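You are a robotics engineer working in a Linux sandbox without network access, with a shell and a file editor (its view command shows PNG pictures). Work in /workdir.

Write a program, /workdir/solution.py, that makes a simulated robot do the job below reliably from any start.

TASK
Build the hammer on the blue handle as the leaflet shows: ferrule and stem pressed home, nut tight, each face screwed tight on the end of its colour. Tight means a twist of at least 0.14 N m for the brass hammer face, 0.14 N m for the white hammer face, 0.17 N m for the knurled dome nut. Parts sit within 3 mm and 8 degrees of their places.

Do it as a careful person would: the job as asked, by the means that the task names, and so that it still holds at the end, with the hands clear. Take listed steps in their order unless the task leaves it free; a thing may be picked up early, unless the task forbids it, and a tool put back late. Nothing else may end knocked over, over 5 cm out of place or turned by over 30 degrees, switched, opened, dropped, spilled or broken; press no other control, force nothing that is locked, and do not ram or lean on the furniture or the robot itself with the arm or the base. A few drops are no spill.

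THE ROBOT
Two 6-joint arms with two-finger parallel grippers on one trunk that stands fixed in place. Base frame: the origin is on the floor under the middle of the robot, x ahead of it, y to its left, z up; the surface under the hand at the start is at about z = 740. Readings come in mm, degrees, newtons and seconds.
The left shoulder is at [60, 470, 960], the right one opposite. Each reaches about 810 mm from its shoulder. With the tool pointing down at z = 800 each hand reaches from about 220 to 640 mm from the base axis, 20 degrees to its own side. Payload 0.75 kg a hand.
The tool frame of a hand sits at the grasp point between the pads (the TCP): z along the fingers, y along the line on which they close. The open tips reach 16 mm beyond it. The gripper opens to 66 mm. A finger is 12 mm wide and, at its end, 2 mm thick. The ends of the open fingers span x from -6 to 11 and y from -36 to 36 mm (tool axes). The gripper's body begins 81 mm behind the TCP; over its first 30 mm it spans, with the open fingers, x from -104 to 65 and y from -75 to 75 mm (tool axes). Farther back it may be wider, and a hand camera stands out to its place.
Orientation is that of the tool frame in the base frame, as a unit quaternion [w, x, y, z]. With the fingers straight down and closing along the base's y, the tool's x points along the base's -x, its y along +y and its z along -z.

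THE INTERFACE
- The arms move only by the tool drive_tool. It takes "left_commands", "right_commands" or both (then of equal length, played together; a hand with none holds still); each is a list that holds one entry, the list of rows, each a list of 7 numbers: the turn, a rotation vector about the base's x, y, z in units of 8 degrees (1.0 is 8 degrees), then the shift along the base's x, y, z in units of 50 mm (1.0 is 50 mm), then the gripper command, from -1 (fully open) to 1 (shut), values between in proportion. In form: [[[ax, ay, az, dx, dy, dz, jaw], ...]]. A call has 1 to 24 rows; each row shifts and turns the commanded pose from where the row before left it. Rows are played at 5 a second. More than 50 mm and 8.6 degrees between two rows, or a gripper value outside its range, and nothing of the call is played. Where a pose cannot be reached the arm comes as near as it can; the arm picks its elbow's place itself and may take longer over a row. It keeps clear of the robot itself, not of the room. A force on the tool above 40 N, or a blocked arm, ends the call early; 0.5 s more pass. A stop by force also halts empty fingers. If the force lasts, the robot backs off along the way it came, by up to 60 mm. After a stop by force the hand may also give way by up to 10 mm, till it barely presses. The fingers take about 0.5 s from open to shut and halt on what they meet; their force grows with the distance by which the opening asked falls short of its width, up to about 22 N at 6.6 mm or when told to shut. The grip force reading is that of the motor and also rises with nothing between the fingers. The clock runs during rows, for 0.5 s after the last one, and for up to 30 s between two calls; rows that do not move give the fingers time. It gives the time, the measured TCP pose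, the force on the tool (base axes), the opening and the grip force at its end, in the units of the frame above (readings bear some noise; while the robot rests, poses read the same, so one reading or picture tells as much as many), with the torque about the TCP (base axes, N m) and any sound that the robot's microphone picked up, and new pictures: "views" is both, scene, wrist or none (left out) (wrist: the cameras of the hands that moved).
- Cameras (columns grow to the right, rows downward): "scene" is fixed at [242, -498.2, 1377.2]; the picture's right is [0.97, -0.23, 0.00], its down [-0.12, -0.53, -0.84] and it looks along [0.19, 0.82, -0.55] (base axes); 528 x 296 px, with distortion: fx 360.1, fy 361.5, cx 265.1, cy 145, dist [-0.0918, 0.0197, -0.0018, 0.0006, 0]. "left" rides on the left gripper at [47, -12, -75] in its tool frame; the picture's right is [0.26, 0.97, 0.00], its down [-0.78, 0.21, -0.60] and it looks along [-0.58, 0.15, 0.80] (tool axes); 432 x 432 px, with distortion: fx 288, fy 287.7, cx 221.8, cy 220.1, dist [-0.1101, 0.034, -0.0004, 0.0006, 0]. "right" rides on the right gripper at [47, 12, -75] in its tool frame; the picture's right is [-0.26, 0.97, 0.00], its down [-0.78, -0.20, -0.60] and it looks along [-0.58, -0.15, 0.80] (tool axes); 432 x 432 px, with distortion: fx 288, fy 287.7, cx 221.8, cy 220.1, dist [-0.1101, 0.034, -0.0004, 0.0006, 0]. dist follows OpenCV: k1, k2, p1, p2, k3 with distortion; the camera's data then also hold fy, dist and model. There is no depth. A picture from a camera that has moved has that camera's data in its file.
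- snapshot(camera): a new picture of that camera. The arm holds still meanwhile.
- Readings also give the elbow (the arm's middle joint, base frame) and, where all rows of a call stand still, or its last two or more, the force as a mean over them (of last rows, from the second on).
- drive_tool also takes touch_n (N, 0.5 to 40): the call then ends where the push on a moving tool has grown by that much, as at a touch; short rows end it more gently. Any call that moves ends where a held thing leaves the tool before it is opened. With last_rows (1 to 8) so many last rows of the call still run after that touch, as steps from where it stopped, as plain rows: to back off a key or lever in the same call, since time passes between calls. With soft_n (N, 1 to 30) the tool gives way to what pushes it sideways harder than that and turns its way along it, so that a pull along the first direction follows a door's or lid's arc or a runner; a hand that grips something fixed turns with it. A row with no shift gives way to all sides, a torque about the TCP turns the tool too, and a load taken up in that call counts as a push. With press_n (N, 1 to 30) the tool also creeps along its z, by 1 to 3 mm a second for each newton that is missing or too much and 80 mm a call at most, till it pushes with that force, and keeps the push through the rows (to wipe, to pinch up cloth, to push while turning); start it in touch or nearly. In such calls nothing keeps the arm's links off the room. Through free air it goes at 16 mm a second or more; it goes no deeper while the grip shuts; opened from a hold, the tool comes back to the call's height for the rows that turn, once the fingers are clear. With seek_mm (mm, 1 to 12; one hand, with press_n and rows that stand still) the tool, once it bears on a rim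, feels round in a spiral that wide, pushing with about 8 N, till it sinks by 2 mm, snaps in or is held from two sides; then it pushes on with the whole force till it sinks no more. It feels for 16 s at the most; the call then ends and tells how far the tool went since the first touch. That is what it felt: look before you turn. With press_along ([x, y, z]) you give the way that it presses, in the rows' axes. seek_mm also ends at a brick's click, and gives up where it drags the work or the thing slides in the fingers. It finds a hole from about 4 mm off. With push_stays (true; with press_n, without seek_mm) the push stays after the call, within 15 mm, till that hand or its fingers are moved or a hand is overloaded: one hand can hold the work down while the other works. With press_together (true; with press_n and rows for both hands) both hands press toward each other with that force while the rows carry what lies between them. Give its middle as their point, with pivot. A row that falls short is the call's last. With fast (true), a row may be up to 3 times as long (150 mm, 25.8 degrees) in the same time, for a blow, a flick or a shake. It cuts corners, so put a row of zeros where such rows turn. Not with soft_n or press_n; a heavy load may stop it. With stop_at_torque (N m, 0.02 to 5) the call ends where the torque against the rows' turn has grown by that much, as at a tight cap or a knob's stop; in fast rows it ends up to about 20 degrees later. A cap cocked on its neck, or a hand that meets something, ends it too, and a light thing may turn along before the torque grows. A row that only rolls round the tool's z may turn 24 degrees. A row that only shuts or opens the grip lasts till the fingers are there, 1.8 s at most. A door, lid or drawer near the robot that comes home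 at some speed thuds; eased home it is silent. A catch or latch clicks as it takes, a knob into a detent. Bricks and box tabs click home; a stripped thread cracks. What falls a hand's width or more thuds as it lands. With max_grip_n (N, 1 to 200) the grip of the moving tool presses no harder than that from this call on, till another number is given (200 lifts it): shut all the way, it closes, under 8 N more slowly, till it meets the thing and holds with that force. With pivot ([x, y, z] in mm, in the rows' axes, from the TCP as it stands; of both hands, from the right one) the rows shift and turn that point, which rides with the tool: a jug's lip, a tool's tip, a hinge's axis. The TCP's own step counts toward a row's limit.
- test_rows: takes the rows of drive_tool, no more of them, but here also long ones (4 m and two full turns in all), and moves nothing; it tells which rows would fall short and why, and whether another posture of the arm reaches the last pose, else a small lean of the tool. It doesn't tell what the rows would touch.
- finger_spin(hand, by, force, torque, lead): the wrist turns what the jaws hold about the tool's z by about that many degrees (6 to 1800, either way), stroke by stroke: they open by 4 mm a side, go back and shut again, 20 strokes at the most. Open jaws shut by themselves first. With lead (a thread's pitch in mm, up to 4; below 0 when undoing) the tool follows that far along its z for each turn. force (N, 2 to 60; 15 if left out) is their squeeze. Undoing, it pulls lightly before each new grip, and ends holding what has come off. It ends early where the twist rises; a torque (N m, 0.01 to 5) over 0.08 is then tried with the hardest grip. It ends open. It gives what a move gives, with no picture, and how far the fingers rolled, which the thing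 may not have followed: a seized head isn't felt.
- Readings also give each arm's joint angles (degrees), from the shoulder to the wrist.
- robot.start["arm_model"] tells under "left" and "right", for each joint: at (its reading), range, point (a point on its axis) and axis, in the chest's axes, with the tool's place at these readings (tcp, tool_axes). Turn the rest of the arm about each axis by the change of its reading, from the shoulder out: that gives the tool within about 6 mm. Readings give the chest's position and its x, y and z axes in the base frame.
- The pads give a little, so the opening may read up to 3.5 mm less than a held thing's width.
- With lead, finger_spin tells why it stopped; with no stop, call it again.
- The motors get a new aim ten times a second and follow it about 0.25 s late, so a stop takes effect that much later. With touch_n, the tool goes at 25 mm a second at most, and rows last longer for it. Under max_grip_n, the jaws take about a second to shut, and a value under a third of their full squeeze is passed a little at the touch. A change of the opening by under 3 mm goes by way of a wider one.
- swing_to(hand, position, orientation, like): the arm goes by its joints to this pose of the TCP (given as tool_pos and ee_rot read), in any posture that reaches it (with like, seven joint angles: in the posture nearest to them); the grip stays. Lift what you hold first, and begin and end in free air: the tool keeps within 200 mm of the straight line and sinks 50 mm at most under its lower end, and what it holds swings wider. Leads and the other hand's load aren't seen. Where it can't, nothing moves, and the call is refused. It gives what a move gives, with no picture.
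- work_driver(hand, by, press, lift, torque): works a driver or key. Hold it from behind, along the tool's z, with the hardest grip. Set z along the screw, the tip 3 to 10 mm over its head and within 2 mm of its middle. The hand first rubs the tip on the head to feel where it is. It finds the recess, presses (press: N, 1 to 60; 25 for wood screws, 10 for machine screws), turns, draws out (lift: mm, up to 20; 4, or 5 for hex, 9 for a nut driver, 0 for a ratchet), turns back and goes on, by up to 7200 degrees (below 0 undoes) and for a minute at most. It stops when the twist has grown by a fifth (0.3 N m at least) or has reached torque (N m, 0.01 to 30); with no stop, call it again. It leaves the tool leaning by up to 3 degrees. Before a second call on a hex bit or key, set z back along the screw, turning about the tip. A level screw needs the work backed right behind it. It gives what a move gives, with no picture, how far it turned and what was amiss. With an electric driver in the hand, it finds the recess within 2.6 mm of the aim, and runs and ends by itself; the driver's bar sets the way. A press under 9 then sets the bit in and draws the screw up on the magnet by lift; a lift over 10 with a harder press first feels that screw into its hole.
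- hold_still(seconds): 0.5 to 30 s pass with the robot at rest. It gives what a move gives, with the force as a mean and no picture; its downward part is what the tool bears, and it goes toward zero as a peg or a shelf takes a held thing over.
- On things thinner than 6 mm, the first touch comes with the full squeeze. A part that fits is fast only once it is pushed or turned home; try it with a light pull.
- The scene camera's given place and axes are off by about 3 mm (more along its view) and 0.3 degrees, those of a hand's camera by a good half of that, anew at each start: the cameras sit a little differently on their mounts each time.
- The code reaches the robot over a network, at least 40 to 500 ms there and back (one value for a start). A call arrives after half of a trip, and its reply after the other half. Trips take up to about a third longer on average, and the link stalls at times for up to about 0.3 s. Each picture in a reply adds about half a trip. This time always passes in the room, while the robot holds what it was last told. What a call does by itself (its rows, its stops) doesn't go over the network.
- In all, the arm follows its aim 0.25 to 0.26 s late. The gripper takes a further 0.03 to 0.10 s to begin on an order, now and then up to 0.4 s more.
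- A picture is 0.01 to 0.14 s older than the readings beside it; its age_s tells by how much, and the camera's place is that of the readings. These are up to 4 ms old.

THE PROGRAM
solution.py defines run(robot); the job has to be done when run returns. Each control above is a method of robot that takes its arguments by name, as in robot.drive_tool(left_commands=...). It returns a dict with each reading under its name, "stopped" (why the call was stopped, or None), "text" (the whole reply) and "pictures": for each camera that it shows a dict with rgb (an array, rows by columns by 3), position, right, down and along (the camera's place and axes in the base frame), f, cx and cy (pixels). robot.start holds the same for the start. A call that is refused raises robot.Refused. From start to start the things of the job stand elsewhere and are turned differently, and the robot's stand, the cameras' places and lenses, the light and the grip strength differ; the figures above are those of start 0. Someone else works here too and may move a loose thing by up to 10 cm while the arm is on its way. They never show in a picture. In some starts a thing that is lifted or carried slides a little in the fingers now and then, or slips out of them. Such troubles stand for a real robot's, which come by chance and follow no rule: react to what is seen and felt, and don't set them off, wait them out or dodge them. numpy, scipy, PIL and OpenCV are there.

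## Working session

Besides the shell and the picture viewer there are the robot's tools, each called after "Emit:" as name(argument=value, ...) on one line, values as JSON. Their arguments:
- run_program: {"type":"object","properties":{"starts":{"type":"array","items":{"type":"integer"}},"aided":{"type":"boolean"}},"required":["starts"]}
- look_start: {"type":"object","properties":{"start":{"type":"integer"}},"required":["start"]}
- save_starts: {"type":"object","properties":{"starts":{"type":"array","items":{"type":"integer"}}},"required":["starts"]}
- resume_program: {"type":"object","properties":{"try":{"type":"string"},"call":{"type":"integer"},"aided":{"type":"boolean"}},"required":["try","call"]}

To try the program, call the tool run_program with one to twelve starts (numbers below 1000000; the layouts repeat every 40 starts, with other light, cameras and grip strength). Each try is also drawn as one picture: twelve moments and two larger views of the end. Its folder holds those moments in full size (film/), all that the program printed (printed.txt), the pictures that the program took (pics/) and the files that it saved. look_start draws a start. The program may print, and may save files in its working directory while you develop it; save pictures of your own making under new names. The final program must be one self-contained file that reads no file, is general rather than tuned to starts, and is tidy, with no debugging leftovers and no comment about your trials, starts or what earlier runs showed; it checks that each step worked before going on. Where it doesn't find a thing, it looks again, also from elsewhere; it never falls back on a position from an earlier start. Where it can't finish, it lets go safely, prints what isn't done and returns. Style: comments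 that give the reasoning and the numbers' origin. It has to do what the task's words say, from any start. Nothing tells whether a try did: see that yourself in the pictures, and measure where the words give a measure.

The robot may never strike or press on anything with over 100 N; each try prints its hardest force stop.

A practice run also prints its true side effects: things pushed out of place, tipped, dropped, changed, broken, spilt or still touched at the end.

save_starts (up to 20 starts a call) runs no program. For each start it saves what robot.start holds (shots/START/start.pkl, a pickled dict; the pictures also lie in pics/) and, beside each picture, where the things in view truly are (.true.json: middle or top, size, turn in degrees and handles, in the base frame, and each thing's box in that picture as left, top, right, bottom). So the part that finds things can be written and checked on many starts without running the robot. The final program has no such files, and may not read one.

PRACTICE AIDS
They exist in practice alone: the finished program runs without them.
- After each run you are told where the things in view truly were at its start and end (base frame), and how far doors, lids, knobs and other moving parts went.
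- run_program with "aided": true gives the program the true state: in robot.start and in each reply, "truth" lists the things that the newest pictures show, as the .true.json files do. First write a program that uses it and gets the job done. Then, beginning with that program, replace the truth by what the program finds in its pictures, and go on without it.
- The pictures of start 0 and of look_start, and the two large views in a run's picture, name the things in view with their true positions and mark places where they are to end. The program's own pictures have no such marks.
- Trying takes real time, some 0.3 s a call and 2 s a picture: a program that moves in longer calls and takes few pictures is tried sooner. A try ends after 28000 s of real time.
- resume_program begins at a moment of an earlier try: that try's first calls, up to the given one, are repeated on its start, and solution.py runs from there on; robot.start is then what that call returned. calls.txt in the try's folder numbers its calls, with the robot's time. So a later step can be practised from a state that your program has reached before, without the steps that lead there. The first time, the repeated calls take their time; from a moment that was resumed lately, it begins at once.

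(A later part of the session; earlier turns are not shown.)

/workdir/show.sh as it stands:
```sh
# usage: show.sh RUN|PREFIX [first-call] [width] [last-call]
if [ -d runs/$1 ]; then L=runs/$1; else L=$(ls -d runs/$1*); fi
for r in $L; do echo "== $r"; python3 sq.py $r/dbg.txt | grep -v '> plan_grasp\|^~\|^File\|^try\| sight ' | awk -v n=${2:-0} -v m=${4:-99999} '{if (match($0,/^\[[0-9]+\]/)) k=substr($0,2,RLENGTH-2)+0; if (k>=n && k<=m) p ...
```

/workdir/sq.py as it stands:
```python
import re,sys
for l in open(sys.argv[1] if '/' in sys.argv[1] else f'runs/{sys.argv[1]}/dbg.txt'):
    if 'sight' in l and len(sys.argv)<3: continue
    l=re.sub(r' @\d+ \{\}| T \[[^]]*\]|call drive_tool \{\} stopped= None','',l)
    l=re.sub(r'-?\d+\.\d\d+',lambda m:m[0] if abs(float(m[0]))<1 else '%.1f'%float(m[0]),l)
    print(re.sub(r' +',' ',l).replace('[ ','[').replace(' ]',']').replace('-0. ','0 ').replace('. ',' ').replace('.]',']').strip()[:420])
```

```bash
cd /workdir; bash show.sh 050; bash show.sh 049_start36 0 150 140 | grep -v 'plan_grasp\|checkp' | tail -32
```

```text
== runs/050_start24
[1] aim [-72.4 35.5 60.8 -36.4 51 10.2] [0.4 -1 -0.7 0 0.1 0.2]
[2] open [-72.1 35.6 60.6 -36.6 51.4 10.6] [0.2 -1.1 -0.5 0.1 -0.2 -0.2]
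[3] up [-72.1 35.2 54.1 -33.6 57.6 6.5] [0.1 -1.9 -1.3 -0.4 0.4 0.1]
[4] roll [-72.1 35.1 53.4 -33.8 57.9 -142.7] [0.1 -1.9 -0.6 -0.2 0.1 -0.8]
[5] aim [-72.1 35.1 53.4 -33.8 57.9 -142.7] [0.1 -1.9 -0.6 -0.2 0.1 -0.7]
[6] roll [-72.1 35.1 53.3 -33.5 58.1 5.8] [0.1 -1.9 -0.5 -0.4 -0.2 0.7]
[7] park [-14.7 -0.9 86 -0.5 79.7 0.5] [0.1 -1 -1.3 0.3 0.7 -0.2]
[8] aim [-14.7 -0.9 85.8 -0.5 80.3 0.5] [0.1 -1 -1.1 0.2 0 -0.2]
[38] match stem 0.66 [10 224 53] 5 e 1.1 t 0/0
[38] > look_closely t 94
[45] match NEAR ferrule 0.60 [-3 127 6] 4 e 0.6 t 1/0
[45] > look_closely t 141
[52] match NEAR stem 0.07 [13 230 51] 4 e 125.8 t 0/98
[52] > look_closely t 157
[58] match NEAR stem 0.11 [14 230 51] 4 e 126.2 t 0/98
[58] > look_closely t 170
[65] match NEAR nut 0.68 [-149 -59 2] 4 e 0.8 t 34/34
[65] > look_closely t 187
[72] match NEAR nut 0.45 [-1 129 11] 4 e 238.8 t 90/34
[72] > look_closely t 206
[79] match NEAR stem 0.00 [-121 6 51] 0 e 344.0 t 0/98
[79] lids 2 missing ['ferrule', 'stem']
[79] DONE
[79] > locate ferrule t 223
[93] match ferrule 0.68 [-3 127 6] 6 e 0.6 t 178/0
[93] > look_closely t 259
[101] match NEAR ferrule 0.69 [-3 128 5] 4 e 1.2 t 179/0
[104] seen ferrule 132 0.71 [0.2 0.1 -0.1]
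[104] > take left ferrule t 317
[111] inhand left at [3.1 0.23 13.5] pitch 0.4 w 26.2 108 0.91 centre [-5.0 129.6 49.6] tilt 0.7 TRUTH ferrule [-5 129 50] tilt 1 yaw 96.0
[111] > bring left t 327
[113] inhand left at [3.0 0.23 13.5] pitch 0.3 w 26.2 109 0.89 centre [-2.1 -1.2 179.1] tilt 0.3 TRUTH ferrule [-2 -2 179] tilt 0 yaw 97.0
[114] hammer l 160 0.56 [-0.45 -0.13 0.01] [0.06 2.1 203.6] TRUTH head [42 -135 21] t
[119] > pass_ledge left t 338
[126] heard: snap
[126] > press_home left t 352
[132] hammer l 236 0.45 [-0.06 -0.07 0.02] [-1.1 0.62 203.0] TRUTH head [42 -135 21] t
[132] gap ferrule 0.4 sup 0.76 ang 82 ferrule [0 1 147] tilt 0 yaw 96.0
[132] DONE ferrule
[132] > locate stem t 362
```

```bash
cd /workdir && wc -l src/*.py && ls runs | tail -20
```

```text
   153 src/a_geometry.py
   252 src/b_shapes.py
   228 src/c_vision.py
    84 src/d_linkage.py
   352 src/e_arm.py
    90 src/f_parts.py
    73 src/g_cell.py
   285 src/h_finding.py
   209 src/i_handling.py
   151 src/j_mounting.py
   189 src/k_screwing.py
    53 src/l_job.py
  2119 total
048_start16
048_start18
048_start2
048_start21
048_start24
048_start25
048_start28
048_start29
048_start3
048_start36
049_start16
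049_start18
049_start21
049_start24
049_start25
049_start28
049_start29
049_start3
049_start36
050_start24
```

```bash
cd /workdir && cat src/e_arm.py
```

```text
# ---------------------------------------------------------------------------------------- arms

WIDE_OPEN = 66


class Arm:
    """One arm with its gripper and camera. Poses given to it are true ones, in the bench frame."""
    # By how much each joint's command leads it when it comes to rest from a falling and from a
    # rising move. Friction and weight cause this; the arm refines the numbers with every move.
    LEAD = np.array([[-0.25, -1.8, -0.9, -0.15, -0.2, -0.3], [0.25, -0.5, -0.4, 0.15, 0.2, 0.3]])
    FOREARM_POINTS, LINK_RADIUS = np.outer(np.linspace(0, FOREARM, 9), Z), 45
    UPPER_SOLID = Solid.box((-45, 105), (-50, 50), (0, 345))
    FORE_SOLID = Solid.box((-45, 45), (-45, 45), (-30, FOREARM + 30))
    TRAVEL_GAP = 25
    STIFFNESS = np.array([43, 265, 227, 10, 37, 10])  # N m per radian, from force readings against leads

    def __init__(self, cell, name, shoulder):
        self.cell, self.name, self.shoulder = cell, name, shoulder
        self.calibration = Calibration(inv(cell.bench) @ shoulder)
        self.command, self.lead, self.rising = self.joints, self.LEAD.copy(), np.zeros(6, int)
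        self.jaw = -1.0
        self.mount = inv(self.read_pose) @ View(cell.reply["pictures"][name]).pose
        self.views = deque(maxlen=7)
        self.held, self.grip = None, None  # the part in the hand, and its pose in the tool frame

    # Readings

    def reading(self, key):
        return np.array(self.cell.reply[f"{self.name}_{key}"])

    @property
    def read_pose(self):
        return pose(Rotation.from_quat(np.roll(self.reading("ee_rot"), -1)).as_matrix(), self.reading("tool_pos"))

    @property
    def joints(self):
        return joints_for(inv(self.shoulder) @ self.read_pose)

    @property
    def tool(self):
        return self.calibration.tool(self.joints)

    @property
    def opening(self):
        return float(self.reading("gripper_width"))

    @property
    def resistance(self):
        """The torque against a clockwise roll, the wrist's own friction included."""
        return -self.reading("torque") @ self.read_pose[:3, 2]

    @property
    def has_lost_hold(self):
        """Whether the fingers have shut further than they can on what they held, even at its very edge."""
        return self.held is not None and self.opening < 0.6 * self.held.width - 1.5

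    @property
    def other(self):
        return next(arm for arm in self.cell.arms if arm is not self)

    # Room to move

    @property
    def load(self):
        """The solids of the loose part in the hand, in the tool frame."""
        return [solid.moved(self.grip) for solid in self.held.solids] if self.held and not self.held.mounted else []

    def solids(self, joints=None):
        upper, fore, tool = self.calibration.links(self.joints if joints is None else joints)
        return ([solid.moved(tool) for solid in Hand.at(round(self.opening)).solids + self.load]
                + [self.UPPER_SOLID.moved(upper), self.FORE_SOLID.moved(fore)])

    def clearance(self, joints, solids, opening=None, load=()):
        """The least gap between the solids and forearm, hand or load (points in the tool frame)."""
        _, fore, tool = self.calibration.links(joints)
        points, berth = Hand.at(round(self.opening if opening is None else opening)).skin
        points, berth = np.vstack([points, *load]), np.r_[berth, np.zeros(len(load))]
        batches = np.array_split(tool.reshape(-1, 4, 4), tool.size // 3000 + 1)  # all at once would fill the memory
        hand = [(gaps(apply(some, points), solids, self.TRAVEL_GAP + 6) - berth).min(axis=-1) for some in batches]
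        arm = gaps(apply(fore, self.FOREARM_POINTS), solids, self.TRAVEL_GAP + self.LINK_RADIUS + 1) - self.LINK_RADIUS
        return np.minimum(np.concatenate(hand).reshape(arm.shape[:-1]), arm.min(axis=-1))

    def awkwardness(self, tools, solids, opening):
        """A cost for each column of tool poses, passed one after the other; infinite where they cannot be."""
        joints = self.calibration.joints(tools)
        slack, gap = leeway(joints).min(axis=0), np.full(joints.shape[1], -99.0)
        slack[np.ptp(joints, axis=0).max(axis=1) > 90] = -1  # the wrist would flip on the way
        if np.any(slack > 0):
            gap[slack > 0] = self.clearance(joints[:, slack > 0], solids, opening).min(axis=0)
        cost = risk(gap) + np.exp(-slack.clip(0) / 6) + sweep(joints[0], self.joints) / 4000
        return np.where(gap > -0.5, cost, np.inf)

    def route(self, goal):
        """Joint postures that lead to the goal clear of everything; less clear only near the two ends."""
        start, solids = self.joints, self.cell.solids() + self.other.solids()
        load = apply(self.grip, self.held.skin) if self.held else ()
        ends = np.array([start, goal])
        end_gaps = self.clearance(ends, solids, load=load)

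        def is_free(a, b, widening=0.15, berth=self.TRAVEL_GAP):
            path = np.linspace(a, b, int(sweep(a, b) / (0.8 * berth)) + 3)
            needed = np.min(end_gaps - 2 + widening * sweep(path[:, None], ends), axis=1).clip(None, berth)
            return all(np.all(self.clearance(path[k::3], solids, load=load) >= needed[k::3]) for k in range(3))

        if is_free(start, goal):
            return [goal]
        random, tools = self.cell.random, self.calibration.tool(ends)
        steps, aside = shift(np.outer([30, 70, 120, 190], Z)), shift(np.r_[circle(45, 0, 6)[0], circle(45, 150, 6)[0]])
        away = self.calibration.joints(np.r_[np.r_[steps, aside][:, None] @ tools, tools @ inv(steps)[:, None]])
        about = start + random.random((100, 1)) * (goal - start) + random.normal((0, -15, 0, 0, 0, 0), 18, (100, 6))
        stops = np.r_[away.reshape(-1, 6), about].clip(JOINT_LOW, JOINT_HIGH)
        stops = np.r_[ends, stops[self.clearance(stops, solids, load=load) >= min(*end_gaps, self.TRAVEL_GAP)]]
        for demands in ((0.15,), (0.02,), (0.02, 8)):
            chain = shortest_chain(sweep(stops[:, None], stops) + 40, lambda i, j: is_free(stops[i], stops[j], *demands))
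            if chain:
                return list(stops[chain[1:]])
        raise Trouble(f"the {self.name} arm finds no free way")

    # Motion

    def play(self, commands, rest=0):
        """Sends commanded postures as rows, then that many rows of rest."""
        commands = np.array([self.command, *commands])
        poses = links(commands)[2]
        turns = untwist(poses[1:] @ inv(poses[:-1]))[:, 3:] / 8
        rows = np.r_[np.c_[turns, np.diff(poses[:, :3, 3], axis=0) / 50], np.zeros((rest, 6))]
        rows = np.diff((np.cumsum(rows, axis=0) / 2).round(3) * 2, axis=0, prepend=0)
        rows = np.c_[rows, np.full(len(rows), self.jaw)]
        self.command = commands[-1]
        for some in np.array_split(rows, (len(rows) - 1) // 24 + 1):
            reply = self.cell.call("drive_tool", **{f"{self.name}_commands": [some.tolist()]})
            if reply["stopped"]:
                self.command = self.joints
                raise Stopped(reply["stopped"])
        if self.jaw == 1 and self.has_lost_hold:
            raise Stopped(f"the {self.held.name} is no longer in the {self.name} hand")

    def follow(self, postures, mm=40.0, degrees=7.0, rest=3, free=True):
        """Moves through joint postures at that much a row, with each joint's command leading it."""
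        start, commands, command = self.joints, [], self.command
        path = paced(np.array([start, *postures]), mm, degrees)
        extreme, moving = start, np.zeros(6, bool)
        for joints in path:
            moves = abs(joints - extreme) > 0.08
            self.rising = np.where(moves, joints > extreme, self.rising)
            extreme, moving = np.where(moves, joints, extreme), moving | moves
            wanted = np.where(moving, joints + self.lead[self.rising, range(6)], command)
            commands += list(paced(np.array([command, wanted]), 48, 8.3))
            command = wanted
        self.play(commands, rest)
        if free:
            self.learn_lead(start)

    def learn_lead(self, start):
        side, now = (self.rising, range(6)), self.joints
        surplus = (self.command - now).clip(self.LEAD[0] - 0.8, self.LEAD[1] + 0.8) - self.lead[side]
        # A joint that stuck tells only that it needs at least this lead.
        surplus[(abs(now - start) < 0.06) & ((surplus > 0) != self.rising)] = 0
        surplus /= 2  # the motors' aims scatter by a third of a degree
        self.lead[side] += surplus
        # After a long move it is the weight that has changed, which shifts both leads alike.
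        self.lead[1 - self.rising, range(6)] += surplus * min(sweep(start, now) / 60, 1)
        band = np.diff(self.lead, axis=0)[0].clip(*np.outer((0.4, 2), np.diff(self.LEAD, axis=0)))
        self.lead[1 - self.rising, range(6)] = self.lead[side] - (2 * self.rising - 1) * band

    def travel(self, goal):
        """Goes to a pose or a posture by a free way. If it has hold of the hammer, it lets go first."""
        if self.held and self.held.mounted:
            self.release()
        goal = self.calibration.joints(goal) if np.ndim(goal) == 2 else np.asarray(goal, float)
        self.follow(self.route(goal), rest=4)

    def glide(self, goal, mm=10.0, free=True):
        """Goes to a pose on the straight way."""
        self.follow(self.calibration.joints(between(self.tool, goal, np.linspace(0.1, 1, 10))), mm, 4, free=free)

    def roll(self, degrees, rest=1):
        """Rolls the wrist alone. Rows that do nothing else may be 24 degrees long."""
        self.play(np.linspace(self.command, self.command + degrees * np.eye(6)[5], int(abs(degrees) / 23) + 2)[1:], rest)

    def aim(self, command):
        """Sets the commanded posture outright. Rows only add to it, and each with a millimetre's scatter."""
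        goal = self.shoulder @ links(command)[2]
        self.cell.call("swing_to", hand=self.name, position=goal[:3, 3].tolist(),
                       orientation=np.roll(Rotation.from_matrix(goal[:3, :3]).as_quat(), 1).tolist(),
                       like=self.reading("joint angles").tolist())
        self.command = command

    def place(self, point, line):
        """Where a point of the tool is in a pose's frame, and its shift there for a degree of each joint."""
        here, *moved = apply(inv(line) @ self.calibration.tool(self.joints + np.eye(7, 6, -1) / 10), point)
        return here, 10 * (moved - here).T

    def level(self, point, line):
        return apply(inv(line) @ self.tool, point)[2]

    def bend(self, point, line):
        """The turn of the wrist that brings the point onto the pose's z axis; the wrist sticks least."""
        here, slopes = self.place(point, line)
        return np.r_[0, 0, 0, np.linalg.lstsq(slopes[:2, 3:5], -here[:2], rcond=0.2)[0].clip(-1.5, 1.5), 0]

    def settle(self, point, goal, across, along):
        """Nudges a point of the tool to a pose's origin, to within so much across and along that pose's z.

        Each nudge lands with a millimetre's scatter, so it takes a few. The shoulder, which sticks
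        most, is left slack between its two leads, or else the scatter would make it creep on.
        """
        shares = np.array([0.25, 0, 0.4, 1, 1, 0])
        for patience in (1, 1, 1, 1, 1.2, 1.4, 1.6, 1.8, 2):
            miss, slopes = self.place(point, goal)
            if norm(miss[:2]) < across * patience and abs(miss[2]) < along * patience:
                break
            command = self.command + shares * np.linalg.lstsq(slopes * shares, -miss * (0.8, 0.8, 0.6), rcond=0.1)[0]
            command[1] = self.joints[1] + self.lead[:, 1].mean()
            self.play([command.clip(*(self.joints + self.lead + [[-1.2], [1.2]]))], rest=1)

    def stroke(self, point, line):
        """The joints' turns that take the point 1 mm down the pose's z axis: by the shoulder alone where it can."""
        slopes = self.place(point, line)[1]
        if angle(slopes[:, 1], -Z) < 12:
            return np.eye(6)[1] / -slopes[2, 1]
        return self.calibration.joints(shift(-line[:3, 2]) @ self.tool) - self.joints

    def advance(self, point, line, level):
        """A short move along the pose's z axis, till the point would be at that level."""
        way = self.level(point, line) - level
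        self.follow([self.joints + way * self.stroke(point, line)], 5, free=False)

    def peck(self, point, line, way):
        """Draws back that far, corrects the aim while clear, and comes on again."""
        back = -way * self.stroke(point, line)
        back += np.sign(back) * (abs(back) > 0.1) * np.diff(self.lead, axis=0)[0]
        bend = 0.7 * self.bend(point, line)
        self.play(self.command + np.outer([0.5, 1, 1, 1, 1, 0.45, 0.2, 0], back) + np.outer([0, 0, 0, 1, 1, 1, 1, 1], bend), 2)

    def push(self, point, line, newtons):
        """Presses down the pose's z axis. Each joint is wound up by its share, so the tool keeps its lean."""
        torques = -newtons * np.degrees(self.place(point, line)[1][2]) / 1000
        wind = np.degrees(torques / self.STIFFNESS)
        goal = self.joints + wind + self.lead.mean(axis=0) + np.diff(self.lead, axis=0)[0] * wind.clip(-0.5, 0.5)
        self.play(np.linspace(self.command, goal, 5)[1:], rest=2)

    def open(self, width):
        self.jaw = 1 - 2 * min(width, WIDE_OPEN) / WIDE_OPEN
        self.play([self.command], rest=2)

    def release(self):
        """Lets go, and draws back along the fingers till they are clear."""
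        part = self.held
        self.open(max(self.opening, part.widest) + 14)
        self.held = None
        self.glide(self.tool @ shift(-part.approach * Z))

    # Sight

    def fingers_in_view(self, opening):
        return [finger.moved(inv(self.mount)) for finger in Hand.at(round(opening)).fingers]

    def snapshot(self):
        view = View(self.cell.call("snapshot", camera=self.name)["pictures"][self.name])
        view.joints, view.pose, view.screens = self.joints, self.tool @ self.mount, self.other.solids()
        view.fingers = self.fingers_in_view(self.opening)
        self.views.append(view)
        return view

    def look(self):
        """A picture, which also refines the calibration."""
        view = self.snapshot()
        self.sight_bench(view)
        return view

    def sight_bench(self, view):
        tool, doubt = self.calibration.tool(view.joints), self.calibration.doubt(view.joints)
        view.pose, reaches = tool @ self.mount, (4, 2, 2)
        slack = np.sqrt(np.trace(doubt[3:, 3:]) + np.trace(doubt[:3, :3]) / 25)  # 5 mm look like a degree
        if slack > 0.5:
            span = min(3 * slack, 10)
            pans = np.arange(-span, span, 0.75)
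            view.pose = best_camera(view, view.pose @ turn(grid(pans, pans, pans[::2])), 3)
            tool, doubt, reaches = view.pose @ inv(self.mount), spread(2 * span, span / 2), (10, 7, 4, 2, 2)
        fit = Fit(Bench, np.eye(4), [view], 9 * doubt, reaches, tool, self.cell.loose_solids() + self.cell.hammer_solids())
        if fit.count * fit.support > 15 and fit.support > 0.45:
            self.calibration.add(view.joints, inv(fit.pose) @ tool, fit.information)
        for earlier in self.views:
            earlier.pose = self.calibration.tool(earlier.joints) @ self.mount
        return fit

    def sight_load(self):
        """Sees how the part lies in the fingers: it may have slid along the pads or swung between them."""
        part, view = self.held, self.look()
        hold = apply(inv(self.grip), (Hand.PAD_X, 0, part.depth)) * Z
        pivot = self.tool @ shift(apply(self.grip, hold))
        poses = pivot @ turn(Y, np.arange(-24, 25, 4)) @ inv(pivot) @ self.tool @ self.grip
        slides = grid(np.arange(-8, 8, 0.7), [0], np.arange(-6, part.approach / 3.5, 0.7)) @ pivot[:3, :3].T
        starts = [self.tool @ self.grip, *peaks(scan(part.shape, poses, slides, [view]), poses, slides, 6)]
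        freedom = spread((2, 0.5, 2), (1.5, 1, 1) if part.shape is NUT else (3, 4, 2))  # a dome shows little of its lean
        # Bright metal has many false edges, so a change has to be seen the better the bigger it is.
        fit = max((Fit(part.shape, start, [view], freedom, (4, 3, 2, 2), pivot) for start in starts),
                  key=lambda fit: fit.support - 0.03 * norm(apply(fit.pose, hold) - pivot[:3, 3]) ** 0.5
                  - 0.005 * angle(fit.pose[:3, 2], starts[0][:3, 2]))
        if fit.support > 0.55:
            self.grip = inv(self.tool) @ fit.pose
        return fit

    def find_mount(self, views):
        """Finds the camera's true place on the hand by the open fingers, which are in every picture."""
        hand, bare = Hand.at(WIDE_OPEN), [copy(view) for view in views]
        for view in bare:
            view.pose, view.screens, view.fingers = self.mount, [], []
        fit = Fit(hand, np.eye(4), bare, spread(3, 0.3), (14, 8, 4, 2, 2), self.mount)
        self.mount = inv(fit.pose) @ self.mount
        for view in views:
            view.fingers = self.fingers_in_view(WIDE_OPEN)


def risk(gap):
    """The cost of passing that close. A unit of cost stands for about one failure in a hundred."""
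    return 20 * np.exp(-np.maximum(gap, -1) / 2)


def sweep(a, b):
    """About how far the hand's farthest-moving point goes between two postures."""
    return norm((a - b) * (9, 9, 7, 3.5, 3.5, 2), axis=-1)  # mm for each degree of each joint


def shortest_chain(lengths, is_free):
    """The stops from 0 to 1: the shortest chain is tried, and a blocked leg struck out, till one is free."""
    known_free = set()
    for _ in range(400):
        before, chain = dijkstra(lengths, indices=0, return_predecessors=True)[1], [1]
        while chain[0] > 0:
            chain.insert(0, before[chain[0]])
        if chain[0] < 0:
            break
        for leg in zip(chain, chain[1:]):
            if leg not in known_free and not is_free(*leg):
                lengths[leg] = lengths[leg[::-1]] = 0
                break
            known_free.add(leg)
        else:
            return chain
    return None


def paced(postures, mm, degrees):
    """Postures along a path, the first left out, with at most that much tool motion between them."""
    dense = np.concatenate([np.linspace(a, b, int(sweep(a, b) / 15) + 2) for a, b in zip(postures, postures[1:])])
    tools = links(dense)[2]
    steps = untwist(inv(tools[:-1]) @ tools[1:])
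    rows = np.r_[0, np.cumsum(np.maximum(norm(steps[:, :3], axis=1) / mm, norm(steps[:, 3:], axis=1) / degrees))]
    marks = np.linspace(0, rows[-1], int(rows[-1]) + 2)[1:]
    return np.stack([np.interp(marks, rows, column) for column in dense.T], axis=1)
```

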